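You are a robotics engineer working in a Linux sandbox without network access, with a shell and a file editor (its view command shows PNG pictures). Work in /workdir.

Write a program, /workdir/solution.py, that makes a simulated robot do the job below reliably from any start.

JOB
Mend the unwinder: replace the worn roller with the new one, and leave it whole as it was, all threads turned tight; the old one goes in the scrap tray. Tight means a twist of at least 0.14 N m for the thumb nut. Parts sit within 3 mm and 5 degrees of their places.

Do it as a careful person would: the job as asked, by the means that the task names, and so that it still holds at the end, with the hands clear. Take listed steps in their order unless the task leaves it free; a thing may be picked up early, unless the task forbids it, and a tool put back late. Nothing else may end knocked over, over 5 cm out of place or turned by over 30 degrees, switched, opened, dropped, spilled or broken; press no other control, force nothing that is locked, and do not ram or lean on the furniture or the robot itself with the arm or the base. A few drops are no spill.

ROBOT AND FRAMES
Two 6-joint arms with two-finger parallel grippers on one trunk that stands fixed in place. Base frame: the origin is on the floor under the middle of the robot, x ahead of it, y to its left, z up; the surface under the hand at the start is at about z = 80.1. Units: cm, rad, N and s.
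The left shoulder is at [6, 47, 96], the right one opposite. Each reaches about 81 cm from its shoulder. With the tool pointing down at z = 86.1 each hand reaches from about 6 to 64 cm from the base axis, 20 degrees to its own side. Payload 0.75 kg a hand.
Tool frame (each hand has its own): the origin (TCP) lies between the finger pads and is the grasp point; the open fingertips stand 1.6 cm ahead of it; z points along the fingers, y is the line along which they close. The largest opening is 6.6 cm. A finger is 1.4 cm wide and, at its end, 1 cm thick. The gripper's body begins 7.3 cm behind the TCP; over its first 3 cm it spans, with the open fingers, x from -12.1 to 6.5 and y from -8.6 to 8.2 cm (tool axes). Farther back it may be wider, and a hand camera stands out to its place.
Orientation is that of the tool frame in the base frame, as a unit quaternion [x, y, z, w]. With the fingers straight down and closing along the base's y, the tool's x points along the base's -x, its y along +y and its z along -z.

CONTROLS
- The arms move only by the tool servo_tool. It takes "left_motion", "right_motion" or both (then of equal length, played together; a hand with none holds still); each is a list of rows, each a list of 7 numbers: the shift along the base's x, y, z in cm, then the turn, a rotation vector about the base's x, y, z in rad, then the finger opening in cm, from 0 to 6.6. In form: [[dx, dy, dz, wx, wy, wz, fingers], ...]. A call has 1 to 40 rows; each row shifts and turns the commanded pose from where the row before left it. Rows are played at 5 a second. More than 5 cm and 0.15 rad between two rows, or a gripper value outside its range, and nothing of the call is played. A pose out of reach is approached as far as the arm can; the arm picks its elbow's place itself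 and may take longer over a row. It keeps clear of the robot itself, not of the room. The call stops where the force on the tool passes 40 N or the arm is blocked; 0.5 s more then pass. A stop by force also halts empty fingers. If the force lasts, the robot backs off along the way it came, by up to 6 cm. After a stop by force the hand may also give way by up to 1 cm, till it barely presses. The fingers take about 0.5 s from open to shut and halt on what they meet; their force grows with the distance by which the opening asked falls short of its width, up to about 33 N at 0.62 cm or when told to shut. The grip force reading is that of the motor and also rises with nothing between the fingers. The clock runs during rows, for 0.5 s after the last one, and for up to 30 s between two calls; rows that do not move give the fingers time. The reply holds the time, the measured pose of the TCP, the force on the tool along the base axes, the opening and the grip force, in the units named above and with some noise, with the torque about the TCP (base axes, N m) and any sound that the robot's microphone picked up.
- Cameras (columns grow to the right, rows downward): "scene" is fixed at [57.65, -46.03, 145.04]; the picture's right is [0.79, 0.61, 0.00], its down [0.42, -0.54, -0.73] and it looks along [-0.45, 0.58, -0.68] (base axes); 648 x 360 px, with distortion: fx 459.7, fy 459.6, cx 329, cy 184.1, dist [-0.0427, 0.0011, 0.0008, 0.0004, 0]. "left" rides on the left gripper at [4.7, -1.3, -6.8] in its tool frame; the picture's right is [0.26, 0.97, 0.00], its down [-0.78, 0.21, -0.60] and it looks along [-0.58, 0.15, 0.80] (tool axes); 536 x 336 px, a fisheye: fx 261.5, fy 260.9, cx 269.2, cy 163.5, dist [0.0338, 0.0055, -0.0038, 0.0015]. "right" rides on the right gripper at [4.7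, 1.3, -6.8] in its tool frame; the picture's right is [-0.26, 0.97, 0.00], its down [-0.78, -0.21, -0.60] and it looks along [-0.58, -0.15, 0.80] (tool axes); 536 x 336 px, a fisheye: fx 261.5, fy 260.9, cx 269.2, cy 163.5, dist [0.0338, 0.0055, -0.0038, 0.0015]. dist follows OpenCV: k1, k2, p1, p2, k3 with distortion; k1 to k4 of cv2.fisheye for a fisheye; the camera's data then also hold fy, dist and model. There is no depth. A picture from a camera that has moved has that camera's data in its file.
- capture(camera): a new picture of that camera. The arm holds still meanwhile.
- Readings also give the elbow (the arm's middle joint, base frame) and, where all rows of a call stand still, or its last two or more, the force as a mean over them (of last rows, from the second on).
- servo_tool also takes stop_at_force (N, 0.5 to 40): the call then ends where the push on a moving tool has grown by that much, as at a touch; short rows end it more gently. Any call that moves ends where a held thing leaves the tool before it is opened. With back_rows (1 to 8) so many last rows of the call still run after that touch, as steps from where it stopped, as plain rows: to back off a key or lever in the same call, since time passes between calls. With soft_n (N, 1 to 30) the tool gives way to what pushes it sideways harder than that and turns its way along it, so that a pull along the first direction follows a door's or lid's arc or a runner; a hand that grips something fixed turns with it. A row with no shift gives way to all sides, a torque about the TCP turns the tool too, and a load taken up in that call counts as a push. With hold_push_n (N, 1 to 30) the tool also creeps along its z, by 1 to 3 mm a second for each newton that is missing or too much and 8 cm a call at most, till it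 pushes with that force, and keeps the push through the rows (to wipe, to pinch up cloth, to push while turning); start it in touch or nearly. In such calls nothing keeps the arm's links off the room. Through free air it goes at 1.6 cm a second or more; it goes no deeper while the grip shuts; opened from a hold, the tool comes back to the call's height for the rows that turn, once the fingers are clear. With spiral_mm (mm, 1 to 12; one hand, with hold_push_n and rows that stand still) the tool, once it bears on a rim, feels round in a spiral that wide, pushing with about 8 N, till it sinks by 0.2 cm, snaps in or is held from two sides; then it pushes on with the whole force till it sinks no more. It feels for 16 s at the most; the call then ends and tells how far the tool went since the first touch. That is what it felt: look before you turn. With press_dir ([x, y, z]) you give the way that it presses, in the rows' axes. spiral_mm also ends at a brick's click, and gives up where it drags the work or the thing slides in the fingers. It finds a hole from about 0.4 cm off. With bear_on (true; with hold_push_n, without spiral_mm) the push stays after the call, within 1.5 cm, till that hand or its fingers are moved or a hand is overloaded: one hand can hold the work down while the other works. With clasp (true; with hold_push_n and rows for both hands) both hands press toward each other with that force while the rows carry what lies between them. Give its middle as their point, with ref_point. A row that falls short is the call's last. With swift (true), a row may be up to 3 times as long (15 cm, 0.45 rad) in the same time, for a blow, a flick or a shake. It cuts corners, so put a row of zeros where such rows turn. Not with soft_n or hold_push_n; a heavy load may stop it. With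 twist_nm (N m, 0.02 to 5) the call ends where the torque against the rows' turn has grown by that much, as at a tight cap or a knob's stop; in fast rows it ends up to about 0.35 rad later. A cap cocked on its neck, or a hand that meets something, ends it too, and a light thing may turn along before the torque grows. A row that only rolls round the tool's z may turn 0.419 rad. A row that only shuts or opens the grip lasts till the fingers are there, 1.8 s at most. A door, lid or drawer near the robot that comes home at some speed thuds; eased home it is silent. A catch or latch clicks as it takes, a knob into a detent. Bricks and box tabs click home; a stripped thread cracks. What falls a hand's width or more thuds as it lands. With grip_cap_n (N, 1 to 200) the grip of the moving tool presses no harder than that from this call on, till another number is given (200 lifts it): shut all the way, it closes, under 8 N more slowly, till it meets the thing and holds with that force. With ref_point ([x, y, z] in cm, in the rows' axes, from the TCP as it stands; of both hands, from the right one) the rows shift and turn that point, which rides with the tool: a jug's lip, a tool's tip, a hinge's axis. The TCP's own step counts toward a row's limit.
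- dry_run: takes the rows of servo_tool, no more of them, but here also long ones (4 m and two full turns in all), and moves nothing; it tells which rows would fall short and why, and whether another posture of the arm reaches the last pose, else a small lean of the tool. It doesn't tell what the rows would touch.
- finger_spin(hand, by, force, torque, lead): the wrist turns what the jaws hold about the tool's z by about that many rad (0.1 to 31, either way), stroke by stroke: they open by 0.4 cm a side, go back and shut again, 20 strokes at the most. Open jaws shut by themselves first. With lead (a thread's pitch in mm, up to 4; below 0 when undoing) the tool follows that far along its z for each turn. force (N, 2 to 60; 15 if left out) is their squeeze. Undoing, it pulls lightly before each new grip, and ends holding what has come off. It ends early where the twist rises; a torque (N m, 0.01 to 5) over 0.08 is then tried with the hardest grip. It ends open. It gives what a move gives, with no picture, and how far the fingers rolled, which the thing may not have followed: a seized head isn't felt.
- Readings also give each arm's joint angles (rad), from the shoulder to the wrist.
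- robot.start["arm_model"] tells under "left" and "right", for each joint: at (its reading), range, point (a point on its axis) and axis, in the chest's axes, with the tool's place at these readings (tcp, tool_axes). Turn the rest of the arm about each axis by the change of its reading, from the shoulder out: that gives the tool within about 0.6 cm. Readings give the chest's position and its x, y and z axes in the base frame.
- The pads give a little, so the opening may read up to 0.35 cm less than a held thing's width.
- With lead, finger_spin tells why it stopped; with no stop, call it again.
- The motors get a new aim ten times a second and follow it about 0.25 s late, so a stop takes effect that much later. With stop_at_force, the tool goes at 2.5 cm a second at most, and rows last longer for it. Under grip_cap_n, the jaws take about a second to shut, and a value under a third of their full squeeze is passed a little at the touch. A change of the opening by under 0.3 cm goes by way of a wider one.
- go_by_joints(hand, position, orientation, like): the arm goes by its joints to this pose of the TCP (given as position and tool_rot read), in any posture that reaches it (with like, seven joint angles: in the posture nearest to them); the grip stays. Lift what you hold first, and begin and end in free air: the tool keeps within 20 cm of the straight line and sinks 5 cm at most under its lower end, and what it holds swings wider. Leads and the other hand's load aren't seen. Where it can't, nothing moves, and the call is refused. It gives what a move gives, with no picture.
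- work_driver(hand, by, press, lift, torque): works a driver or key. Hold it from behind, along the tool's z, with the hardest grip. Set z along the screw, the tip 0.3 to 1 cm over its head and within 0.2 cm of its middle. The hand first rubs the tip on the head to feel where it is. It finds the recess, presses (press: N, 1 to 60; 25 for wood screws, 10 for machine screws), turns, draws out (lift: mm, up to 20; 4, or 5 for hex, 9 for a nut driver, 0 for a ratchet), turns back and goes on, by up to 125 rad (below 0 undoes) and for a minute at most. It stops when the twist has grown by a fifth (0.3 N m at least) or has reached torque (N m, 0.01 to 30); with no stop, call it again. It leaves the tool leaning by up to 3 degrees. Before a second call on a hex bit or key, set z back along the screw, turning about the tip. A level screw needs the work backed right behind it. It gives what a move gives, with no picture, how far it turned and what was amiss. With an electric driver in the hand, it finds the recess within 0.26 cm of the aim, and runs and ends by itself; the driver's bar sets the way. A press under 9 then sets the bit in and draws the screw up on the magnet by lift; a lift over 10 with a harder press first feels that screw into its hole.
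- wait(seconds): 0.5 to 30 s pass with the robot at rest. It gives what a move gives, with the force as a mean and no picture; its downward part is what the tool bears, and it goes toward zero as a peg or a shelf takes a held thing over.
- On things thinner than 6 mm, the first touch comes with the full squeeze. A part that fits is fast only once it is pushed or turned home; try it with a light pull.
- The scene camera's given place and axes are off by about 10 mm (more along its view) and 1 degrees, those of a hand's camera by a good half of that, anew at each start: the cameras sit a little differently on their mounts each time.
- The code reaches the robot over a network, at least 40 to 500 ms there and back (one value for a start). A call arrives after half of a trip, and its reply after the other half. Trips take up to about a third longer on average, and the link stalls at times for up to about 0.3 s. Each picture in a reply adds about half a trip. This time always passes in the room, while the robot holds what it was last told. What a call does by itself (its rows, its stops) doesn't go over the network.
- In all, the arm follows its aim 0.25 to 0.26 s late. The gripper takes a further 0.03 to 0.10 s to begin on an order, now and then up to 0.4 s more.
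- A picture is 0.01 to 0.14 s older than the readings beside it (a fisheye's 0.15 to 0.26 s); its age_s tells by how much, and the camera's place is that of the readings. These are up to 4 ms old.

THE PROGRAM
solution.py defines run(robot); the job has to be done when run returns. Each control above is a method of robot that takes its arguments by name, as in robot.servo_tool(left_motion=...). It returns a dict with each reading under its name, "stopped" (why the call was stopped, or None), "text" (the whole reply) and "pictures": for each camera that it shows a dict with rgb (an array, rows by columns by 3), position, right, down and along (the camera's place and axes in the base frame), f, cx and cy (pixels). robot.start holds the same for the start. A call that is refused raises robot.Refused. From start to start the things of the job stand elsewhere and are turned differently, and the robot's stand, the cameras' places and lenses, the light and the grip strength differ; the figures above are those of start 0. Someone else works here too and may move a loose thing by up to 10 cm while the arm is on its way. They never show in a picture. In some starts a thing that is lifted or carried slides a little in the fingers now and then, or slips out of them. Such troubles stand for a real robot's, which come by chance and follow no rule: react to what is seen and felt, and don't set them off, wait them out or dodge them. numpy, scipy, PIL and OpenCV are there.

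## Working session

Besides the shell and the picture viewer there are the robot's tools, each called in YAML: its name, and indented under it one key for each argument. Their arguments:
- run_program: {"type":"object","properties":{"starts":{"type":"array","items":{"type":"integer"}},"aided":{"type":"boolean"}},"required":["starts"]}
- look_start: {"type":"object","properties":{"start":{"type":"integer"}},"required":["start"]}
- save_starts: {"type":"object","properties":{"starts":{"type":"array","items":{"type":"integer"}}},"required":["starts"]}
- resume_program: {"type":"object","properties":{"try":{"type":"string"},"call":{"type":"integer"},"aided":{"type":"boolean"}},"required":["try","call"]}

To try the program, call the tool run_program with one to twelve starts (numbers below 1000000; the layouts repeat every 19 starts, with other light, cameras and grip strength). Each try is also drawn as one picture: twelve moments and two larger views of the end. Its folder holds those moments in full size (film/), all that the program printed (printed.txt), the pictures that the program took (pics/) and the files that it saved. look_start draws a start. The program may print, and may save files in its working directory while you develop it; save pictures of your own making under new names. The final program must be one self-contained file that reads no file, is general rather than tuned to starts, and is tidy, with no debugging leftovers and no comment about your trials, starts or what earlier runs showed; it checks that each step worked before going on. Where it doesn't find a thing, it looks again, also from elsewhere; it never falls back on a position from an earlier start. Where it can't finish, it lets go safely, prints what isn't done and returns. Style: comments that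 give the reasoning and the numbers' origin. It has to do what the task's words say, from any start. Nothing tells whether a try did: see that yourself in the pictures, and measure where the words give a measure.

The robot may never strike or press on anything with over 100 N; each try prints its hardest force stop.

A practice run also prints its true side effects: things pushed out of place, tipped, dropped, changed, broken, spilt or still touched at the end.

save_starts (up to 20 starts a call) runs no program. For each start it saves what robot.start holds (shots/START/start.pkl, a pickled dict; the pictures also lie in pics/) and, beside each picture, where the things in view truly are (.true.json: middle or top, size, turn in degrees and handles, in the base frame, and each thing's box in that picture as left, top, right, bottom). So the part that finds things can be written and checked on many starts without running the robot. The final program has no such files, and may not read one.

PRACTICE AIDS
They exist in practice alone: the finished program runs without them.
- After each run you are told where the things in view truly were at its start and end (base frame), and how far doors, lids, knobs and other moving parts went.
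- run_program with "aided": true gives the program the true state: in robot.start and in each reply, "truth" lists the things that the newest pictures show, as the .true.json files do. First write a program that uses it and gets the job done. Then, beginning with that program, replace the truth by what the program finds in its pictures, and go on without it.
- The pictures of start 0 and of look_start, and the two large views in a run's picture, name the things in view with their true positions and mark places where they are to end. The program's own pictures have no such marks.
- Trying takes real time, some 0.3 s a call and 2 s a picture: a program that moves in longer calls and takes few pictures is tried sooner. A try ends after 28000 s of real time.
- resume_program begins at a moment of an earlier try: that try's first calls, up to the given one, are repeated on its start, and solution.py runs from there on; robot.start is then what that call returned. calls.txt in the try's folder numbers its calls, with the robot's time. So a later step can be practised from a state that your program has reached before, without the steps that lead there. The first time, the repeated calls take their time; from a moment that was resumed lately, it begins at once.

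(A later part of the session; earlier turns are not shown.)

```bash
cd /workdir; cat parts/view.py
```

```text
# ---------------------------------------------------------------------------
# Pictures, and fitting the outlines of known shapes to them
# ---------------------------------------------------------------------------

GREY, WARM, RED = 0, 1, 2       # picture planes: brightness, green minus blue, red minus green

CELL = 0.2                      # cm; CHART covers all that the hands can reach of the bench
CHART = np.stack(np.meshgrid(np.arange(14, 72, CELL), np.arange(-40, 40, CELL), indexing="ij"), -1)


class View:
    """One picture with its lens; T is the camera's pose as the robot gives it."""

    def __init__(self, picture):
        self.rgb = picture["rgb"].astype(np.float32)
        self.height, self.width = self.rgb.shape[:2]
        self.focal = np.array([picture["f"], picture.get("fy", picture["f"])])
        self.centre = np.array([picture["cx"], picture["cy"]])
        self.dist = np.array(picture.get("dist", np.zeros(5)), float)
        self.fisheye = picture.get("model") == "fisheye"
        axes = np.column_stack([picture["right"], picture["down"], picture["along"]])
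        self.T = pose(Rotation.from_matrix(axes).as_matrix(), picture["position"])
        # The bench top is white and fills much of every picture: it sets exposure and colour cast.
        grey = self.rgb.mean(axis=2)
        low, high = np.percentile(grey, [75, 97])
        self.rgb = self.rgb / np.median(self.rgb[(grey >= low) & (grey <= high)], axis=0)
        red, green, blue = np.moveaxis(self.rgb, 2, 0)
        self.planes = [(red + green + blue) / 3, green - blue, red - green]
        self.slopes = {}
        self.hidden = np.zeros(grey.shape, np.uint8)        # where the fingers and their load are

    def project(self, X):
        """Pixels of points given in the camera's frame."""
        x, y, z = X[..., 0], X[..., 1], X[..., 2]
        k = self.dist
        if self.fisheye:
            r = np.maximum(np.hypot(x, y), 1e-9)
            angle = np.arctan2(r, z)
            s = angle ** 2
            scale = angle * (1 + s * (k[0] + s * (k[1] + s * (k[2] + s * k[3])))) / r
            u, v = x * scale, y * scale
        else:
            z = np.maximum(z, 1e-3)
            x, y = np.clip(x / z, -2, 2), np.clip(y / z, -2, 2)
            s = x * x + y * y
            scale = 1 + s * (k[0] + s * (k[1] + s * k[4]))
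            u = x * scale + 2 * k[2] * x * y + k[3] * (s + 2 * x * x)
            v = y * scale + k[2] * (s + 2 * y * y) + 2 * k[3] * x * y
        return np.stack([u, v], -1) * self.focal + self.centre

    def rays(self, pixels):
        """Lines of sight through pixels, in the camera's frame."""
        K = np.array([[self.focal[0], 0, self.centre[0]], [0, self.focal[1], self.centre[1]], [0, 0, 1]])
        undistort = cv2.fisheye.undistortPoints if self.fisheye else cv2.undistortPoints
        xy = undistort(np.array(pixels, float).reshape(-1, 1, 2), K, self.dist)[:, 0]
        return np.c_[xy, np.ones(len(xy))]

    def shows(self, pixels, margin=3):
        u, v = pixels[..., 0], pixels[..., 1]
        inside = (u > margin) & (u < self.width - 1 - margin) & (v > margin) & (v < self.height - 1 - margin)
        return inside & (sample(self.hidden, pixels, cv2.INTER_NEAREST) == 0)

    def on_level(self, pixel, z):
        """The point at height z that a pixel shows."""
        ray = self.T[:3, :3] @ self.rays([pixel])[0]
        return self.T[:3, 3] + ray * (z - self.T[2, 3]) / min(ray[2], -0.05)

    def from_above(self, z):
        """The picture laid flat on the level z over the grid CHART, and where it shows anything."""
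        X = apply(inv(self.T), np.dstack([CHART, np.full(CHART.shape[:2], z)]))
        pixels = self.project(X)
        return sample(self.rgb, pixels), self.shows(pixels) & (X[..., 2] > 0.3 * np.linalg.norm(X, axis=2))

    def scale(self, place):
        """Pixels per cm at a place."""
        return self.focal[0] / np.linalg.norm(place - self.T[:3, 3])

    def hide(self, pixels):
        area = np.zeros_like(self.hidden)
        cv2.fillPoly(area, [np.round(pixels).astype(np.int32)], 1)
        self.hidden |= cv2.dilate(area, np.ones((7, 7), np.uint8))


def sample(image, pixels, how=cv2.INTER_LINEAR):
    """The image's values at pixels of any array shape."""
    flat = pixels.reshape(-1, 2).astype(np.float32)
    grid = np.resize(flat, (-(-max(len(flat), 1) // 256), 256, 2))      # remap wants a 2-D grid
    values = cv2.remap(image, grid, None, how, borderMode=cv2.BORDER_REPLICATE)
    return values.reshape(-1, *image.shape[2:])[:len(flat)].reshape(pixels.shape[:-1] + image.shape[2:])


class Outline:
    """Points on a shape's edges, each with the edge's direction and its brighter side."""

    def __init__(self):
        self.points, self.along, self.bright = np.zeros((3, 0, 3))
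        self.plane = np.zeros(0, int)

    def add(self, points, along, bright, plane=GREY, keep=True):
        keep = np.broadcast_to(keep, len(points))
        along, bright = np.broadcast_to(along, points.shape), np.broadcast_to(bright, points.shape)
        self.points = np.r_[self.points, points[keep]]
        self.along = np.r_[self.along, along[keep]]
        self.bright = np.r_[self.bright, bright[keep]]
        self.plane = np.r_[self.plane, np.full(keep.sum(), plane)]
        return self

    def line(self, a, b, count, bright, plane=GREY):
        a, b = np.array(a, float), np.array(b, float)
        return self.add(a + (np.arange(count)[:, None] + 0.5) / count * (b - a), unit(b - a), bright, plane)

    def circle(self, centre, radius, count, sign, plane=GREY, keep=None):
        """A level circle; sign is +1 where the outside is the brighter; keep picks by outward direction."""
        angle = (np.arange(count) + 0.5) * 2 * np.pi / count
        out = np.c_[np.cos(angle), np.sin(angle), np.zeros(count)]
        return self.add(centre + radius * out, np.cross(UP, out), sign * out, plane,
                        True if keep is None else keep(out))

    def cylinder(self, top, radius, height, eye, count, sign, plane=GREY):
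        """The silhouette of an upright cylinder: a rim shows where just one of its two faces does."""
        offset = eye - top
        for centre, face in ((top, offset[2] > 0), (top - height * UP, offset[2] < -height)):
            self.circle(centre, radius, count, sign, plane, lambda out: (out @ offset > radius) != face)
        if np.hypot(*offset[:2]) > radius:
            for side in (-1, 1):
                out = rot(side * np.arccos(radius / np.hypot(*offset[:2])) * UP) @ unit(offset * [1, 1, 0])
                self.line(top + radius * out, top + radius * out - height * UP,
                          int(0.1 * count * height / radius), sign * out, plane)
        return self

    def wall(self, a, b, height, eye, count, sign, plane=GREY):
        """The silhouette of a box's wall from a to b (outside to the right): its foot if the eye sees it, else its top."""
        a, b = np.append(a, 0.0), np.append(b, 0.0)
        out = np.cross(unit(b - a), UP)
        level = 0.0 if (eye - a) @ out > 0 else height
        return self.line(a + level * UP, b + level * UP, count, sign * out, plane)

    def not_behind(self, eye, top, radius, height):
        """Drops the points that an upright cylinder hides."""
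        sight, start = eye - self.points, self.points - top
        enter, leave = np.sort(np.clip([(-height - start[:, 2]) / sight[:, 2], -start[:, 2] / sight[:, 2]], 0, 1), 0)
        nearest = np.clip(-(start * sight)[:, :2].sum(1) / (sight[:, :2] ** 2).sum(1), enter, leave)
        gap = np.linalg.norm((start + nearest[:, None] * sight)[:, :2], axis=1)
        return self.only((leave < enter + 1e-6) | (gap > radius))

    def moved(self, T):
        self.points, self.along, self.bright = apply(T, self.points), self.along @ T[:3, :3].T, self.bright @ T[:3, :3].T
        return self

    def only(self, keep):
        self.points, self.along = self.points[keep], self.along[keep]
        self.bright, self.plane = self.bright[keep], self.plane[keep]
        return self

    def pixels(self, view, T):
        """Its points in the picture, and the normals there toward the brighter side."""
        at = view.project(apply(T, self.points))
        along = view.project(apply(T, self.points + 0.01 * self.along)) - at
        bright = view.project(apply(T, self.points + 0.01 * self.bright)) - at
        normal = along[:, ::-1] * [1, -1] / np.maximum(np.linalg.norm(along, axis=1), 1e-9)[:, None]
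        return at, normal * np.where((normal * bright).sum(1) < 0, -1, 1)[:, None]


def find_edges(view, at, normal, plane, span):
    """For each point, the offset along its normal of the best dark-to-bright edge, and a weight."""
    offsets = np.arange(-np.ceil(span) - 3, np.ceil(span) + 3.01, 0.5)
    # Each profile is the mean of a strip 5 px wide, which tames grain and print.
    across = normal[:, ::-1] * [1, -1]
    strip = (at[:, None, None] + offsets[:, None, None] * normal[:, None, None]
             + np.array([-2, -1, 0, 1, 2])[:, None] * across[:, None, None])
    profile = np.zeros(strip.shape[:2])
    for index in np.unique(plane):
        profile[plane == index] = sample(view.planes[index], strip[plane == index]).mean(2)
    slope = 2 * ndimage.gaussian_filter1d(profile, 1.6, axis=1, order=1)
    before, here, after = slope[:, :-2], slope[:, 1:-1], slope[:, 2:]
    offsets = offsets[1:-1]
    # Steps above 0.04 a pixel count alike, so nearness decides between two clear edges.
    merit = np.tanh(here / 0.04) * np.exp(-0.5 * (offsets / span) ** 2)
    merit[(here < before) | (here < after) | (np.abs(offsets) > span + 1)] = 0
    best, rows = merit.argmax(1), np.arange(len(at))
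    before, here, after = before[rows, best], here[rows, best], after[rows, best]
    offset = offsets[best] + 0.25 * (before - after) / np.minimum(before - 2 * here + after, -1e-9)
    found = (merit[rows, best] > 0) & (here > 0.008) & view.shows(at + offset[:, None] * normal)
    return np.where(found, offset, 0.0), np.where(found, np.tanh(here / 0.03), 0.0)


class Fit:
    """T: the shape's pose in the camera's frame.  match: the share of its visible
    points that lie on an edge.  count: how many were visible."""

    def __init__(self, T, match, count):
        self.T, self.match, self.count = T, match, count


def fit_outline(view, shape, guess, spread, spans, start, slop):
    """Moves a shape from its guessed pose until its outline lies on the picture's edges.

    shape(eye) gives the outline as seen from eye.  spread says how far off the guess
    may be: shifts along and turns about the shape's own axes (cm, rad).  Edges are sought
    within spans (px), round by round, and count as met within slop (px)."""
    def placed(x):
        return guess @ pose(rot(x[3:]), x[:3])

    x = difference(np.eye(4), inv(guess) @ start)
    stiffness = np.diag(1 / np.square(spread))
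    for span in spans:
        outline = shape(inv(placed(x))[:3, 3])
        outline.only(view.shows(view.project(apply(placed(x), outline.points))))
        if len(outline.points) < 10:
            return Fit(guess, 0.0, 0)
        at, normal = outline.pixels(view, placed(x))
        offset, weight = find_edges(view, at, normal, outline.plane, span)
        edges = at + offset[:, None] * normal

        def misses(x):
            return ((view.project(apply(placed(x), outline.points)) - edges) * normal).sum(1)

        jacobian = np.array([misses(x + 1e-4 * e) - misses(x) for e in np.eye(6)]).T / 1e-4
        for scale in np.array([0.8, 0.5, 0.35, 0.25, 0.25]) * span:
            miss = misses(x)
            trust = weight / (1 + (miss / scale) ** 2) ** 2 / (0.5 * span) ** 2
            x = x - np.linalg.solve(jacobian.T @ (trust[:, None] * jacobian) + stiffness,
                                    jacobian.T @ (trust * miss) + stiffness @ x)
    return Fit(placed(x), float(np.mean((np.abs(misses(x)) < slop) & (weight > 0))), len(at))


def edge_scores(view, outline, T, shifts, blur):
    """How well the outline lies on edges at pose T, moved by each shift (in the shape's axes)."""
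    total = np.zeros(len(shifts))
    normal = outline.pixels(view, T)[1]
    for index in np.unique(outline.plane):
        if (index, blur) not in view.slopes:
            smooth = cv2.GaussianBlur(view.planes[index], (0, 0), blur)
            view.slopes[index, blur] = np.dstack(np.gradient(smooth)[::-1]) * blur
        use = outline.plane == index
        at = view.project(apply(T, outline.points[use] + np.asarray(shifts)[:, None]))
        slope = sample(view.slopes[index, blur], at)
        step = (slope * normal[use]).sum(-1)
        # Only a step squarely across the edge counts fully; print has steps every way.
        square = step ** 2 / np.maximum((slope ** 2).sum(-1), 1e-9)
        total += (np.tanh(step / 0.05) * square * view.shows(at)).sum(1)
    return total / len(outline.points)


def grid(*spans, step):
    """Points step apart that fill a box of these half widths."""
    axes = [np.arange(-int(span / step), int(span / step) + 1) * step for span in spans]
    return np.stack(np.meshgrid(*axes, indexing="ij"), -1).reshape(-1, len(spans))


def locate(view, shape, guesses, box, spread, slop=0.0, tries=1):
    """Finds a shape near one of the guessed poses (base frame): a search through the box, then a fit.

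    slop (cm) is how much the real edges may differ from the shape's."""
    scale = view.scale(guesses[0][:3, 3])
    blur = float(np.clip(round(0.2 * scale), 1.5, 4))
    shifts, starts = grid(*box, step=1.2 * blur / scale), []
    for guess in guesses:
        T = inv(view.T) @ guess
        scores = edge_scores(view, shape(inv(T)[:3, 3]), T, shifts, blur)
        starts.append((scores.max(), T, T @ pose(place=shifts[scores.argmax()])))
    slop = 0.9 + slop * scale
    spans = np.maximum([2 + 1.5 * blur, 1.5 + blur, 3, 2, 1.5], 1.3 * slop)
    fit = max((fit_outline(view, shape, T, spread, spans, start, slop)
               for _, T, start in sorted(starts, key=lambda start: -start[0])[:tries]),
              key=lambda fit: fit.match * fit.count)
    fit.T = view.T @ fit.T
    return fit
```

```bash
cd /workdir; cat parts/shapes.py
```

```text
# ---------------------------------------------------------------------------
# The things of the job.  All measures are in cm and were taken from hand pictures.
# ---------------------------------------------------------------------------

# A finger, in the tool frame with the jaws shut: the two corners of its tip, a point
# up its inner far edge and one up its outer near edge.
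FINGER = np.array([[0.93, 0.01, 1.6], [-0.10, -0.01, 1.6], [-2.29, 0.59, -4.5], [1.49, 1.52, -1.5]])

# The unwinder's frame: origin on the bench under the spindle, y along the plate toward the label roll.
PLATE = np.array([[7.3, 12.3], [-3.71, 12.3], [-3.71, -2.7], [7.3, -2.7]])
PLATE_TOP = 1.5
ROLL = np.array([2.98, 8.19, 5.93])     # middle of the label roll's top
ROLL_RADIUS = 3.29
STUD_TIP = 7.35
ROLLER_SEATED = 6.0                     # height of a roller's top on the spindle
NUT_TIGHT, NUT_LOOSE = 7.5, 8.1         # height of the nut's top: screwed home, and resting on the stud's plain tip

TRAY = np.array([[4.6, 4.0], [-4.6, 4.0], [-4.6, -4.0], [4.6, -4.0]])
TRAY_RIM, TRAY_FLOOR = 2.4, 0.4

ROOMY = 4.5                             # this much bare bench all round a part leaves room for the open fingers


def finger_corners(opening):
    return [(FINGER + [0, opening / 2, 0]) * [1, side, 1] for side in (-1, 1)]


def finger_outline(opening):
    outline = Outline()
    for side, (near, far, inner, outer) in zip((-1, 1), finger_corners(opening)):
        outline.line(near + 0.15 * (far - near), near + 0.85 * (far - near), 8, [0, -side, 1])
        outline.line(far + 0.04 * (inner - far), inner, 24, [-1, -side, 0])
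        outline.line(near + 0.05 * (outer - near), outer, 20, [1, 0.3 * side, 1])
    return outline


def unwinder_outline(eye):
    """The edges that are there whatever sits on the spindle."""
    def facing(centre, radius):
        return lambda out: out @ (eye - centre) > radius

    axis = ROLL * [1, 1, 0]
    outline = Outline()
    outline.wall(PLATE[0], PLATE[1], PLATE_TOP, eye, 22, +1)
    outline.wall(PLATE[1], PLATE[2], PLATE_TOP, eye, 36, +1)
    outline.wall(PLATE[2], [3.0, -2.7], PLATE_TOP, eye, 18, +1)         # beyond lies the peel plate
    outline.circle(ROLL, ROLL_RADIUS, 40, -1)
    outline.circle(axis + 1.655 * UP, 3.784, 40, +1, keep=facing(axis, 3.8))        # black disc under the roll
    outline.circle(axis + 1.93 * UP, ROLL_RADIUS, 36, -1, keep=facing(axis, 4.0))
    outline.circle(1.68 * UP, 1.676, 36, -1)                            # bright flange at the spindle's foot
    outline.not_behind(eye, ROLL - 0.1 * UP, ROLL_RADIUS - 0.1, 3.8)
    outline.not_behind(eye, axis + 1.9 * UP, 3.7, 0.2)
    outline.not_behind(eye, ROLL + 0.7 * UP, 1.3, 0.7)
    outline.not_behind(eye, NUT_LOOSE * UP, 1.55, 6.1)
    return outline.cylinder(ROLL + 0.63 * UP, 1.26, 0.63, eye, 20, +1)              # black hub


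def tray_outline(eye):
    outline = Outline()
    for a, b in zip(TRAY, np.roll(TRAY, -1, 0)):
        outline.wall(a + 0.12 * (b - a), b + 0.12 * (a - b), TRAY_RIM, eye, 16, -1, RED)    # the corners are round
    return outline


class Part:
    """A round part.  Its frame has its origin in the middle of its top and z along its axis."""

    BEVEL = 0.11                        # the rims are chamfered, so the silhouette is this much shorter at each end

    def __init__(self, name, radius, height, bite, body, core, match):
        self.name, self.radius, self.height = name, radius, height
        self.bite = bite                # how far the fingertips reach down its side
        self.body = body                # its silhouette's brighter side and picture plane
        self.core = core                # radius of the metal insert in its ends, and that edge's warmer side
        self.match = match              # the share of its outline that has to show when it lies, a plainer shape
        # Its pose when it lies along x on the origin.
        self.lying = pose(rot([0, np.pi / 2, 0]), (height / 2, 0, radius))

    def outline(self, eye):
        outline = Outline().cylinder(-self.BEVEL * UP, self.radius, self.height - 2 * self.BEVEL, eye, 36, *self.body)
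        for end, way in ((np.zeros(3), 1), (-self.height * UP, -1)):
            if way * unit(eye - end)[2] > 0.25:
                outline.circle(end, self.core[0], 24, self.core[1], WARM)
        return outline

    def lying_outline(self, eye):
        return self.outline(apply(inv(self.lying), eye)).moved(self.lying)

    def hull(self):
        rim = Outline().circle(np.zeros(3), self.radius, 24, 1).points
        return np.r_[rim, rim - self.height * UP]

    def find(self, view, spread):
        return find_part(view, self, spread)


NUT = Part("nut", 1.37, 1.4, 1.1, (+1, GREY), (0.545, -1), 0.87)            # black, with a brass insert
WORN = Part("worn roller", 1.48, 4.0, 2.0, (+1, GREY), (0.9, +1), 0.77)     # grey, with steel bearings
NEW = Part("new roller", 1.48, 4.0, 2.0, (-1, WARM), (0.9, +1), 0.7)        # orange


def standing(x, y, z=TABLE, yaw=0.0):
    return pose(rot(yaw * UP), (x, y, z))


def on_bench(T):
    """The pose T set level on the bench."""
    return standing(*T[:2, 3], TABLE, np.arctan2(T[1, 0], T[0, 0]))


def peaks(score, count, least):
    """The places on CHART of the highest local maxima."""
    rows, columns = np.nonzero((score == ndimage.maximum_filter(score, 15)) & (score > least))
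    order = np.argsort(-score[rows, columns])[:count]
    return CHART[rows[order], columns[order]]


def ring(inner, outer):
    distance = np.linalg.norm(grid(outer, outer, step=CELL), axis=1)
    return ((distance >= inner) & (distance <= outer)).reshape(int(np.sqrt(len(distance))), -1).astype(np.uint8)


def ring_mean(chart, inner, outer):
    return cv2.filter2D(chart.astype(np.float32), -1, ring(inner, outer) / ring(inner, outer).sum())


def best_fit(fits, match, count):
    fits = [fit for fit in fits if fit.match >= match and fit.count >= count]
    return max(fits, key=lambda fit: fit.match * np.sqrt(fit.count), default=None)


def find_unwinder(view, spread):
    """Looks all over the picture for the label roll (a dark hub on plain white), then for the plate round it."""
    rgb, seen = view.from_above(TABLE + ROLL[2])
    white = np.minimum(rgb.min(axis=2), 0.9)
    score = (cv2.erode(np.where(seen, white, 0.9), ring(2.2, 2.6)) + ring_mean(np.where(seen, white, 0.5), 1.9, 2.8)
             - 2 * ring_mean(np.where(seen, rgb.max(axis=2), 1), 0, 0.9)) / 2
    fits = []
    for x, y in peaks(score, 4, 0.15):
        guesses = [standing(x, y, TABLE, yaw) @ pose(place=ROLL * [-1, -1, 0]) for yaw in np.arange(0, 2 * np.pi, 0.1)]
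        fits.append(locate(view, unwinder_outline, guesses, (0.5, 0.5, 0.5), spread, tries=4))
    return best_fit(fits, 0.6, 70)


def find_tray(view, spread):
    """Looks all over the picture for a red patch with the tray's outline."""
    rgb, seen = view.from_above(TABLE + TRAY_RIM / 2)
    red, green, blue = np.moveaxis(rgb, 2, 0)
    score = ring_mean(seen & (red - green > 0.2) & (green - blue < 0.3 * (red - green)), 0, 5)
    guesses = np.arange(0, np.pi, 0.15)
    return best_fit([locate(view, tray_outline, [standing(x, y, TABLE, yaw) for yaw in guesses], (3, 3, 0), spread, 0.2)
                     for x, y in peaks(score, 3, 0.3)], 0.6, 24)


def stands_free(view, part, T):
    middle = apply(T, -part.height / 2 * UP)
    around = Outline().circle(np.zeros(3), np.hypot(part.radius, part.height / 2) + 0.5, 40, 1).points[:, :2]
    pixels = view.project(apply(inv(view.T), middle)) + around * view.scale(middle)
    return np.sum((sample(view.rgb, pixels).min(axis=1) > 0.75) & view.shows(pixels)) > 0.4 * view.shows(pixels).sum()


def find_part(view, part, spread):
    """Looks all over the picture for a part that stands or lies on the bench."""
    rgb, seen = view.from_above(TABLE + part.height * (1.0 if part is NUT else 0.5))
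    red, green, blue = np.moveaxis(rgb, 2, 0)
    if part is NEW:
        places = peaks(ring_mean(seen & (green - blue > 0.12) & (red - green > 0.12) & (green > 1.6 * blue), 0, 1.6), 4, 0.3)
    else:
        # A patch without colour that is darker than the bench round it, the print being wiped out.
        white = cv2.morphologyEx(np.where(seen, np.minimum(rgb.max(axis=2), 1), 0.7), cv2.MORPH_CLOSE, ring(0, 0.5))
        places = peaks(ring_mean(white, 2.6, 3.4) - ring_mean(white + ~seen, 0, 1.4), 6, 0.08)
    if part is NUT:
        brass = ring_mean(seen * (green - blue), 0.3, 0.6) - 2 * ring_mean(seen * np.abs(green - blue), 0.9, 1.3)
        places = np.r_[places, peaks(brass * ring_mean(seen & (green < 0.5), 0.8, 1.2), 3, 0.02)]
    fits = []
    for x, y in places:
        fits.append(locate(view, part.outline, [standing(x, y, TABLE + part.height)], (1.4, 1.4, 0), spread, 0.1))
        fit = locate(view, part.lying_outline, [standing(x, y, TABLE, yaw) for yaw in np.arange(0, np.pi, 0.26)],
                     (1.0, 1.0, 0), spread, 0.1)
        if fit.match >= part.match:
            fits.append(Fit(fit.T @ part.lying, fit.match, fit.count))
    # Other dark things nearly pass for the nut or the worn roller, but they don't stand free on white.
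    return best_fit([fit for fit in fits if part is NEW or stands_free(view, part, fit.T)], 0.72, 30)


Thing = namedtuple("Thing", "name find")
UNWINDER, SCRAP_TRAY = Thing("unwinder", find_unwinder), Thing("scrap tray", find_tray)


def outside_box(points, corners):
    """How far points lie outside an upright rectangle."""
    return np.linalg.norm(np.maximum(np.maximum(corners.min(0) - points, points - corners.max(0)), 0), axis=-1)


def tray_filled(view, tray):
    """The share of the tray's opening through which something other than its own red shows."""
    opening = np.insert(grid(*(TRAY[0] - 1.0), step=CELL), 2, TRAY_RIM, axis=1)
    pixels = view.project(apply(inv(view.T) @ tray, opening))
    red, green, _ = sample(view.rgb, pixels[view.shows(pixels)]).T
    return np.sum(green > 0.75 * red) / len(pixels)


def bare_place(view, unwinder, shoulder):
    """The best place beside the unwinder to stand a part, and the radius of bare bench round it."""
    rgb, seen = view.from_above(TABLE)
    from_plate = outside_box(apply(inv(unwinder), np.insert(CHART, 2, TABLE, axis=2))[..., :2], PLATE)
    # Closing wipes out the print on the bench and leaves things, the bench's edge and the darker floor.
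    white = cv2.morphologyEx(rgb.min(axis=2) * seen, cv2.MORPH_CLOSE, ring(0, 0.6))
    bare = (white > 0.72 * np.percentile(white[(from_plate > 0.5) & (from_plate < 6)], 85)) & seen & (from_plate > 0)
    bare &= cv2.blur(np.ptp(rgb, axis=2), (5, 5)) < 0.2
    room = np.minimum(ndimage.distance_transform_edt(bare) * CELL, ROOMY + 1)
    # The bench's edge is toward the robot, so nothing goes nearer to the robot than the plate stands.
    front = apply(unwinder, np.insert(PLATE, 2, 0, axis=1))[:, 0].min()
    room[(CHART[..., 0] < front) | (from_plate > 9) | (np.linalg.norm(CHART - shoulder[:2], axis=2) > 57)] = 0
    score = room - 0.05 * np.linalg.norm(CHART - unwinder[:2, 3], axis=2)
    best = np.unravel_index(score.argmax(), score.shape)
    return np.r_[CHART[best], TABLE], room[best]
```

```bash
cd /workdir; sed -n 1,300p parts/task.py
```

```text
# ---------------------------------------------------------------------------
# A hand: an arm with its camera, and what it holds
# ---------------------------------------------------------------------------

TIPS = 1.6              # cm from the TCP to the fingertips
AJAR = 4.6              # opening on the way to a part: 0.8 cm to spare a side
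LOOSE = 3.8             # opening that just frees a part
CLEAR = TABLE + 9.0     # a load that is carried this high clears the stud by 1.6 cm
HOVER = TABLE + 12.6    # the TCP's height on the way: a roller in the fingers is then at CLEAR
HIGH = TABLE + 30.0     # from here a hand's camera sees all the things of the job at once

# How far off a guess may be: shifts (cm) and turns (rad), see fit_outline.
ROUGH = [2, 2, 1.5, 0.08, 0.08, 0.1]        # before a hand's tilt is known
KNOWN = [0.5, 0.5, 0.15, 0.006, 0.006, 0.03]
ON_BENCH = [2, 2, 0.3, 0.02, 0.02, 0.2]


class Hand(Arm):
    def __init__(self, robot, side):
        super().__init__(robot, side)
        view = View(robot.start["pictures"][side])
        self.mount = inv(view.T) @ self.T       # the tool in the camera's frame
        self.given_mount, self.mounts = self.mount, []
        self.unwinder = None                    # its pose in this hand's own reckoning
        self.levelled = False                   # whether a look at it has shown the hand's tilt
        self.held, self.grasp = None, None      # the part in the fingers, and its pose in the tool's frame
        self.parked = False
        self.fit_mount(view)

    # Seeing

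    def fit_mount(self, view):
        """The camera sits up to 1 cm off its given place; the open fingers in its picture tell where."""
        outline = finger_outline(self.opening)
        shifts = grid(*[0.3 if self.mounts else 1.5] * 3, step=0.15)
        start = self.mount @ pose(place=shifts[edge_scores(view, outline, self.mount, shifts, 3.0).argmax()])
        fit = fit_outline(view, lambda eye: finger_outline(self.opening), self.given_mount,
                          [0.5, 0.5, 0.5, 0.007, 0.007, 0.007], (8, 5, 3, 2, 1.5), start, 0.9)
        if fit.match > 0.6:
            self.mounts.append(difference(self.given_mount, fit.T))
            self.mount = stepped(self.given_mount, np.median(self.mounts, axis=0))

    def look(self):
        """A new picture, placed by this hand's reckoning, with the fingers and their load masked."""
        view = View(self.robot.capture(camera=self.side)["pictures"][self.side])
        if not self.held and self.opening > 4 and len(self.mounts) < 7:
            self.fit_mount(view)
        view.T = self.T @ inv(self.mount)
        share = np.linspace(0, 1, 12)[:, None]
        for near, far, inner, outer in finger_corners(self.opening):
            # Both long edges, drawn on beyond the picture's border.
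            outside = view.project(apply(self.mount, near + 1.9 * share * (outer - near)))
            inside = view.project(apply(self.mount, far + 1.3 * share * (inner - far)))
            beyond = outside[-1] + 30 * (outside[-1] - outside[-3])
            view.hide(np.r_[outside, [beyond, [beyond[0], 900], [inside[-1, 0], 900]], inside[::-1]])
        if self.held:
            self.fit_load(view)
            hull = view.project(apply(self.mount @ self.grasp, self.held.hull()))
            view.hide(cv2.convexHull(hull.astype(np.float32))[:, 0])
        return view

    def fit_load(self, view):
        """Finds how the part sits in the fingers.  It can slide along them and pivot between them."""
        self.check_load()
        fit = locate(view, self.held.outline, [self.load], (0.5, 0.1, 0.5), [0.3, 0.05, 0.3, 0.015, 0.05, 0.01], 0.03)
        if fit.match > 0.5:
            self.grasp = inv(self.T) @ fit.T

    def sight(self):
        """Looks at the unwinder.  It stands level on the bench, so it also tells the hand's true tilt and height."""
        view, fit = self.look(), None
        for box, spread in ((0.6, KNOWN), (4.0, ROUGH))[not self.levelled:]:
            fit = fit or best_fit([locate(view, unwinder_outline, [self.unwinder], (box, box, 0), spread)], 0.7, 30)
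        fit = fit or find_unwinder(view, ROUGH)
        # The readings are up to 6 degrees and 1 cm off; a fit that asks for twice that is a false one.
        if not fit or fit.T[2, 2] < np.cos(0.2) or abs(fit.T[2, 3] - TABLE) > 3:
            self.levelled = False
            raise Unseen("the %s hand doesn't see the unwinder" % self.side)
        seen = inv(self.T) @ fit.T
        self.correct(seen[:3, 2], TABLE + inv(seen)[2, 3])
        self.unwinder, self.levelled = on_bench(self.T @ seen), True
        view.T = self.T @ inv(self.mount)
        return view

    def spindle(self, height):
        """The point on the spindle's axis this far above the bench."""
        return self.unwinder[:3, 3] + height * UP

    def on_spindle(self, view, part, low, high):
        """The height of the part's top if the picture shows it on the spindle between low and high, else None."""
        # Across the line of sight it may have some play; along it, a shift can't be told from a change of height.
        top = self.spindle((low + high) / 2)
        guess = standing(*top, np.arctan2(*(top - view.T[:3, 3])[1::-1]))
        fit = locate(view, part.outline, [guess], (0, 0, (high - low) / 2), [0.02, 0.1, 0.5, 0.01, 0.01, 0.01], 0.03)
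        return fit.T[2, 3] - TABLE if fit.match > 0.48 else None

    def nut_height(self, view):
        return self.on_spindle(view, NUT, NUT_TIGHT - 0.3, NUT_LOOSE + 0.3)

    def seated(self, view, roller):
        return self.on_spindle(view, roller, ROLLER_SEATED - 0.2, ROLLER_SEATED + 0.2) is not None

    # Choosing poses

    def outward(self, place):
        return unit((place - self.shoulder) * [1, 1, 0])

    def over(self, place, lean=0.0):
        """The tool pose with the TCP at place, facing away from the shoulder."""
        return tool_pose(place, np.arctan2(*self.outward(place)[1::-1]), lean)

    def least_lean(self, *places, stretch=58.5):
        """The smallest lean with which the hand reaches all places without its arm getting straight."""
        for lean in np.arange(0, 1.0, 0.02):
            if all(self.stretch(self.over(place, lean)) <= stretch for place in places):
                return lean
        return 1.0

    def lean_for(self, part, *tops):
        """The lean that takes a part, upright, between these places and over all that is in between."""
        low = [top + (TIPS - part.bite) * UP for top in tops]
        high = [np.r_[top[:2], CLEAR + part.height + TIPS - part.bite] for top in tops]
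        return max(self.least_lean(*low), self.least_lean(*high, stretch=59.4))

    def round_part(self, top, bite, lean):
        """The tool pose whose pads lie on an upright part from its top down by bite."""
        return self.over(top - bite / 2 * UP, lean) @ pose(place=(0, 0, bite / 2 - TIPS))

    @property
    def load(self):
        return self.T @ self.grasp

    @property
    def lean(self):
        """The lean at which the load is upright."""
        return np.arctan2(-self.grasp[0, 2], -self.grasp[2, 2]) if self.held else 0.0

    def carrying(self, top):
        """The tool pose that holds the load upright with its top at this place."""
        T = self.over(top, self.lean)
        return shifted(T, top - apply(T, self.grasp[:3, 3]))

    def vantage(self, place, z=HOVER):
        """A pose at the height z from which the camera sees a place on the bench clear of the fingers."""
        # The free part of the picture, as a direction in the tool's axes; past a load it is on the camera's side.
        free = [-0.17, 0.3 * np.sign(self.shoulder[1]), 1] if self.held else [-0.3, 0.1 * np.sign(self.shoulder[1]), 1]
        for lean in np.arange(max(self.lean, 0), 1.0, 0.04):
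            T = self.over(np.r_[place[:2], z], lean)
            camera, ray = apply(T, inv(self.mount)[:3, 3]), T[:3, :3] @ free
            T = shifted(T, (place - camera - ray * (TABLE - camera[2]) / ray[2]) * [1, 1, 0])
            if self.stretch(T) <= 58.5:
                break
        return T

    def look_at(self, place, z):
        """Goes to the vantage for a place and gives the picture."""
        self.spread(OPEN)
        self.travel(self.vantage(place, z))
        return self.look()

    # Moving and gripping

    def go(self, *goals, **options):
        self.parked = False
        stopped = self.move(*goals, **options)
        if self.held:
            self.check_load()
        if stopped:
            raise Trouble("the %s hand was stopped: %s" % (self.side, stopped))

    def travel(self, goal):
        """A longer move in free air."""
        self.rest()
        self.go(goal)

    def settle(self, goal, level=0.06, height=0.15):
        """Brings the TCP this near to the goal, as far as the readings tell."""
        miss = difference(self.T, goal)
        if np.linalg.norm(miss[:3]) > 0.7 or np.linalg.norm(miss[3:]) > 0.04:
            self.go(goal, step=1.0)
        for _ in range(8):
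            miss = difference(self.T, goal)
            rest_is_good = abs(miss[2]) < height and np.linalg.norm(miss[3:]) < 0.02
            if rest_is_good and np.linalg.norm(miss[:2]) < level:
                break
            self.nudge(goal, rest_is_good)

    def rise(self, z):
        """Straight up until the TCP is at z, or as far as the arm reaches."""
        goal = shifted(self.T, max(z - self.T[2, 3], 0) * UP)
        while self.stretch(goal) > self.REACH and goal[2, 3] > self.T[2, 3]:
            goal = shifted(goal, -0.2 * UP)
        self.go(goal, step=1.0)
        if self.T[2, 3] < goal[2, 3] - 1.0:
            raise Trouble("the %s hand is held back" % self.side)

    def spread(self, opening):
        """Empty fingers go to this opening with the next move."""
        if not self.held:
            self.fingers = opening

    def set_fingers(self, opening, **options):
        self.send(self.finger_rows(opening), **options)

    def check_grip(self, part):
        """The opening tells whether the fingers have the part; the pads give up to 0.35 cm."""
        if not -0.45 < self.opening - 2 * part.radius < 0.15:
            raise Trouble("the fingers shut to %.1f cm, which isn't the %s" % (self.opening, part.name))

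    def check_load(self):
        if self.opening < 2 * self.held.radius - 0.7:
            part, self.held = self.held, None
            raise Trouble("the %s slipped out of the fingers" % part.name)

    def take(self, part, T):
        """Shuts the fingers on the part at pose T and lifts it clear of everything."""
        self.set_fingers(0.0, grip_cap_n=200)
        self.check_grip(part)
        # The part's turn about its own axis is of no account, and the fingers centre it.
        axis = unit(self.T[:3, :3].T @ T[:3, 2] * [1, 0, 1])
        self.held = part
        self.grasp = pose(np.column_stack([np.cross([0, 1, 0], axis), [0, 1, 0], axis]),
                          apply(inv(self.T), T[:3, 3]) * [1, 0, 1])
        self.look()
        self.rise(self.T[2, 3] + CLEAR + part.height - self.load[2, 3])

    def twist(self, readings):
        """The mean torque with which the last joint does up a thread; one reading has 0.03 N m of noise."""
        torques = [self.robot.wait(seconds=0.5)[self.side + "_torque"] for _ in range(readings - 1)]
        return -np.mean(torques + [self.reply[self.side + "_torque"]], axis=0) @ self.T[:3, 2]

    def release(self):
        """Stops pressing, lets go, and draws back upward."""
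        self.drive([self.q])
        self.held = None
        self.set_fingers(LOOSE)

    def park(self):
        """To the side, where it is out of the other hand's way and the scene camera's."""
        if not self.parked:
            self.spread(OPEN)
            self.go(self.over(np.array([23, 0.7 * self.shoulder[1], 102])), step=3.0)
            self.parked = True


# ---------------------------------------------------------------------------
# The job
# ---------------------------------------------------------------------------

STROKE = 3.4            # rad of roll per grip, half to each side of the middle
TWIST = 0.27            # N m beyond the wrist's own friction: about twice the 0.14 asked for
STROKE_TIPS = 6.55      # height of the fingertips on the nut: it is covered at any height, and the roller is clear


class Job:
    def __init__(self, robot):
        self.robot = robot
        self.hands = [Hand(robot, side) for side in ("left", "right")]
        self.hand = None                # the one at work; the other is parked
        self.poses = {}                 # of each thing when it was last seen

    def attempt(self, step, tries=4):
        """Each step begins by looking at how things are, so after a mishap it is simply begun again."""
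        for left in range(tries, 0, -1):
            try:
                self.clear_hand()
                return step()
            except Trouble as trouble:
                if left == 1:
                    raise
                print("%s; trying again" % trouble)

    def clear_hand(self):
        """Puts down what the hand holds and lifts it clear."""
        hand = self.hand
        if hand and hand.held:
            hand.rise(hand.T[2, 3] + CLEAR + hand.held.height - hand.load[2, 3])
            self.put_down(self.free_spot([hand]))
        elif hand and hand.T[2, 3] < HOVER - 1.5:
            hand.set_fingers(max(hand.fingers, LOOSE))
            hand.rise(HOVER)

    # Finding things

    def wide_views(self):
        """Pictures of the whole workplace, each taken only when the one before wasn't enough."""
        for hand in self.hands:
            hand.park()
        yield View(self.robot.capture(camera="scene")["pictures"]["scene"])
        for distance in (52, 38, 64):
            for hand in self.hands:
                if not hand.held and any(other.held for other in self.hands):
                    continue
                middle = self.poses[UNWINDER][:3, 3] if UNWINDER in self.poses else np.r_[CHART.mean((0, 1)), TABLE]
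                yield self.switch(hand).look_at(hand.shoulder + distance * hand.outward(middle), HIGH)

    def leads(self, thing):
        """Poses at which to look closely for a thing: where it was, then wherever a wide picture shows it."""
```

```bash
cd /workdir; sed -n 300,600p parts/task.py
```

```text
        """Poses at which to look closely for a thing: where it was, then wherever a wide picture shows it."""
        if thing in self.poses:
            yield self.poses[thing]
        for view in self.wide_views():
            fit = thing.find(view, ON_BENCH)
            if fit:
                yield fit.T
        raise Trouble("the %s wasn't found" % thing.name)

    def switch(self, hand):
        for other in self.hands:
            if other is not hand:
                other.park()
        self.hand = hand
        return hand

    def use(self, hand):
        """Puts this hand to work.  Its first look goes to the unwinder, to learn its own tilt."""
        if not self.switch(hand).levelled:
            hand.unwinder = on_bench(self.poses[UNWINDER])
            hand.travel(hand.vantage(apply(hand.unwinder, ROLL / 2), HOVER + 4.5))
            hand.sight()
        return hand

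    def choose(self, cost):
        """Puts to work the hand with the least cost, given as a lean; changing hands counts for a little."""
        if self.hand and self.hand.held:
            return self.use(self.hand)
        return self.use(min(self.hands, key=lambda hand: cost(hand) - 0.05 * (hand is self.hand)))

    def spindle(self, height):
        return np.r_[self.poses[UNWINDER][:2, 3], TABLE + height]

    def visit(self, hand=None):
        """Brings a hand over the spindle, by default the one that stands best to it, and gives its picture."""
        for self.poses[UNWINDER] in self.leads(UNWINDER):
            try:
                if hand:
                    self.use(hand)
                else:
                    self.choose(lambda hand: hand.stretch(hand.over(self.spindle(NUT_LOOSE))) / 40)
                self.hand.spread(AJAR)
                self.hand.travel(self.hand.vantage(self.hand.spindle(0) + self.hand.outward(self.hand.spindle(0))))
                view = self.hand.sight()
            except Unseen:
                continue
            self.poses[UNWINDER] = self.hand.unwinder
            return view

    def spot(self, thing, cost):
        """Finds a thing with the camera of the hand whose cost at its place is least; gives the picture."""
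        for T in self.leads(thing):
            hand = self.choose(lambda hand: cost(hand, T[:3, 3]))
            view = hand.look_at(T[:3, 3], HOVER + 2)
            fit = thing.find(view, ON_BENCH)
            if fit:
                self.poses[thing] = fit.T
                return view

    def free_spot(self, hands):
        """A bare place beside the unwinder; the first of these hands that sees a roomy one is put to work."""
        offers = []
        for hand in hands:
            middle = apply(self.use(hand).unwinder, np.r_[PLATE.mean(0), 0])
            view = hand.look_at(middle - 7 * hand.outward(middle), HIGH)
            offers.append(bare_place(view, hand.unwinder, hand.shoulder))
            if offers[-1][1] >= ROOMY:
                break
        (place, room), hand = max(zip(offers, hands), key=lambda offer: offer[0][1])
        if room < 2.5:
            raise Trouble("there is no bare place on the bench")
        self.use(hand)
        return place

    # Moving parts

    def pick_up(self, part, goal):
        """Takes a part from the bench so that it can be carried upright to goal."""
        self.spot(part, lambda hand, top: hand.lean_for(part, top, goal))
        hand, top = self.hand, self.poses[part][:3, 3]
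        lean = hand.lean_for(part, top, goal)
        hand.spread(AJAR)
        hand.go(hand.round_part(np.r_[top[:2], HOVER - 1], part.bite, lean))
        for above in (3.5, 0.0):
            hand.settle(hand.round_part(top + above * UP, part.bite, lean), 0.15, 0.2)
            fit = locate(hand.look(), part.outline, [standing(*top)], (0.8, 0.8, 0), ON_BENCH, 0.08)
            if fit.match < 0.6:
                raise Trouble("the %s isn't where it was" % part.name)
            top = fit.T[:3, 3]
        hand.settle(hand.round_part(top, part.bite, lean), 0.12)
        hand.take(part, standing(*top))

    def pull_off(self, part, height, goal):
        """Takes a part off the spindle so that it can be carried upright to goal."""
        hand = self.hand
        self.visit(hand)
        lean = hand.lean_for(part, hand.spindle(height), goal)
        hand.go(hand.round_part(hand.spindle(HOVER - TABLE - 1), part.bite, lean))
        hand.settle(hand.round_part(hand.spindle(height + 3), part.bite, lean), 0.2, 0.3)
        hand.sight()
        for _ in range(2):
            hand.settle(hand.round_part(hand.spindle(height), part.bite, lean), 0.1)
            hand.sight()
        self.poses[part] = standing(*hand.spindle(height))
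        hand.take(part, self.poses[part])

    def put_down(self, foot):
        """Stands the load on the place foot.  Aimed 0.6 cm deeper, the soft arm presses with some 3 N."""
        hand, part = self.hand, self.hand.held
        top = foot + part.height * UP
        self.poses[part] = standing(*top)
        hand.go(hand.carrying(np.r_[top[:2], CLEAR + part.height]))
        hand.go(hand.carrying(top + 1.5 * UP), step=1.0)
        hand.look()
        hand.go(hand.carrying(top - 0.6 * UP), step=0.4)
        if hand.load[2, 3] > top[2] + 0.8:
            raise Trouble("something is in the way of the %s" % part.name)
        hand.release()
        hand.rise(HOVER)

    def put_on(self, seat):
        """Lowers the load over the stud until its top is at the height seat."""
        hand, part = self.hand, self.hand.held
        hand.travel(hand.carrying(hand.spindle(CLEAR - TABLE + part.height)))
        hand.sight()
        for _ in range(4):
            for _ in range(4):
                hand.settle(hand.carrying(hand.spindle(STUD_TIP + 0.45 + part.height)))
                hand.sight()
                if np.linalg.norm((apply(hand.load, -part.height * UP) - hand.spindle(0))[:2]) < 0.08:
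                    break
            # A load that comes to rest on the tip is slid to the middle under light pressure.
            entered = max(seat, ROLLER_SEATED - 0.6 + part.height)
            for _ in range(3):
                hand.go(hand.carrying(hand.spindle(entered - 0.4)), step=0.3)
                hand.sight()
                if hand.load[2, 3] - TABLE < entered + 0.3:
                    break
            else:
                hand.rise(hand.T[2, 3] + TABLE + STUD_TIP + 0.6 + part.height - hand.load[2, 3])
                continue
            if entered > seat:
                hand.go(hand.carrying(hand.spindle(seat - 0.5)), step=0.5)
            hand.release()
            hand.rise(HOVER)
            return
        raise Trouble("the %s doesn't go onto the spindle" % part.name)

    # Turning the nut

    def line_up(self):
        """Puts the open fingers round the nut, with the tool's axis on the spindle's; gives the nut's height."""
        hand = self.hand
        for _ in range(4):
            height = hand.nut_height(hand.sight())
            if height is None:
                raise Trouble("the nut isn't on the stud")
            place = hand.spindle(STROKE_TIPS + TIPS)
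            goal = hand.over(place, hand.least_lean(place, stretch=59.8))
            if hand.T[2, 3] > place[2] + 2.5:
                hand.settle(shifted(goal, 1.8 * UP), 0.15, 0.3)
                continue
            far = np.linalg.norm(difference(hand.T, goal)[:3]) > 0.6
            hand.settle(goal, 0.08)
            if not far:
                break
        return height

    def grip_nut(self, way, grip):
        """Winds the wrist back for a stroke, way being +1 to do the nut up, and shuts the fingers."""
        hand = self.hand
        hand.send(hand.finger_rows(LOOSE) + hand.roll_rows(-way * STROKE / 2 - hand.roll) + hand.finger_rows(LOOSE, 2)
                  + hand.finger_rows(0.0), grip_cap_n=grip)
        hand.check_grip(NUT)

    def leave_nut(self):
        hand = self.hand
        hand.send(hand.finger_rows(LOOSE) + hand.roll_rows(-hand.roll) + hand.finger_rows(LOOSE, 2))

    def stroke(self, way, grip=200, **options):
        """Turns the nut by one stroke; tells whether the twist ended it."""
        self.grip_nut(way, grip)
        stopped = self.hand.send(self.hand.roll_rows(way * STROKE) + self.hand.finger_rows(0.0, 2), **options)
        self.leave_nut()
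        return stopped

    def run_down(self):
        """Spins the nut down to its seat with a light grip, which can't hurt a thread that has begun askew."""
        height = self.line_up()
        for _ in range(14):
            if height < NUT_TIGHT + 0.06:
                return
            stopped = any(self.stroke(+1, 10, twist_nm=0.1) for _ in range(2))
            height = self.line_up()
            if stopped and height < NUT_TIGHT + 0.15:
                return
            if stopped:
                self.stroke(-1)
        raise Trouble("the nut doesn't run down the thread")

    def tighten(self):
        """Turns the nut on in small steps until it takes TWIST."""
        hand = self.hand
        for _ in range(5):
            hand.send(hand.roll_rows(0.2, 0.05) + hand.finger_rows(LOOSE, 2))
            friction = hand.twist(6)
            self.grip_nut(+1, 200)
            tight = False
            while hand.roll < STROKE / 2 and not tight:
                if hand.send(hand.roll_rows(0.12, 0.05) + hand.finger_rows(0.0, 2)):
                    break
                tight = hand.twist(1) - friction > TWIST and hand.twist(5) - friction > TWIST
            self.leave_nut()
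            height = self.line_up()
            if tight and height < NUT_TIGHT + 0.12:
                return
        raise Trouble("the nut doesn't get tight")

    # The steps

    def nut_off(self):
        view = self.visit()
        if self.hand.nut_height(view) is None:
            if not self.hand.seated(view, WORN):
                raise Trouble("neither the nut nor the worn roller is seen on the spindle")
            return
        # Six turns free it; then it rests on the stud's plain tip and rises no more.
        for _ in range(10):
            height = self.line_up()
            self.stroke(-1)
            self.stroke(-1)
            if height > NUT_LOOSE - 0.08:
                break
        else:
            raise Trouble("the nut doesn't come undone")
        height = self.line_up()
        self.clear_hand()
        place = self.free_spot(sorted(self.hands, key=lambda hand: hand is not self.hand))
        self.pull_off(NUT, height, place + NUT.height * UP)
        self.put_down(place)

    def worn_to_tray(self):
        def cost(hand, tray):
            return hand.lean_for(WORN, self.spindle(ROLLER_SEATED), np.r_[tray[:2], TABLE + TRAY_FLOOR + WORN.height])

        for _ in range(3):
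            view = self.spot(SCRAP_TRAY, cost)
            tray = on_bench(self.poses[SCRAP_TRAY])
            if tray_filled(view, tray) > 0.08:
                return
            goal = apply(tray, (TRAY_FLOOR + WORN.height) * UP)
            view = self.visit(self.hand)
            if self.hand.seated(view, WORN):
                self.pull_off(WORN, ROLLER_SEATED, goal)
            else:
                self.pick_up(WORN, goal)
            self.spot(SCRAP_TRAY, cost)
            self.put_down(apply(on_bench(self.poses[SCRAP_TRAY]), TRAY_FLOOR * UP))
        raise Trouble("the worn roller isn't in the tray")

    def new_on(self):
        for _ in range(3):
            view = self.visit(self.hand)
            if self.hand.seated(view, NEW):
                return
            self.pick_up(NEW, self.spindle(STUD_TIP + NEW.height))
            self.put_on(ROLLER_SEATED)
        raise Trouble("the new roller isn't seated")

    def nut_on(self):
        view = self.visit(self.hand)
        if self.hand.nut_height(view) is None:
            self.pick_up(NUT, self.spindle(STUD_TIP + NUT.height))
            self.put_on(NUT_LOOSE)
        self.visit()
        self.run_down()
        self.tighten()


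def run(robot):
    job = Job(robot)
    steps = [(job.nut_off, "taking the thumb nut off"), (job.worn_to_tray, "putting the worn roller in the scrap tray"),
             (job.new_on, "fitting the new roller"), (job.nut_on, "doing the thumb nut up tight")]
    try:
        while steps:
            job.attempt(steps[0][0])
            steps.pop(0)
        print("Done: the new roller is on, the nut is tight and the worn roller is in the tray.")
    except (Trouble, robot.Refused) as trouble:
        print("Giving up, as %s. Not done: %s." % (trouble, "; ".join(words for _, words in steps)))
    job.attempt(job.hand.park)
```

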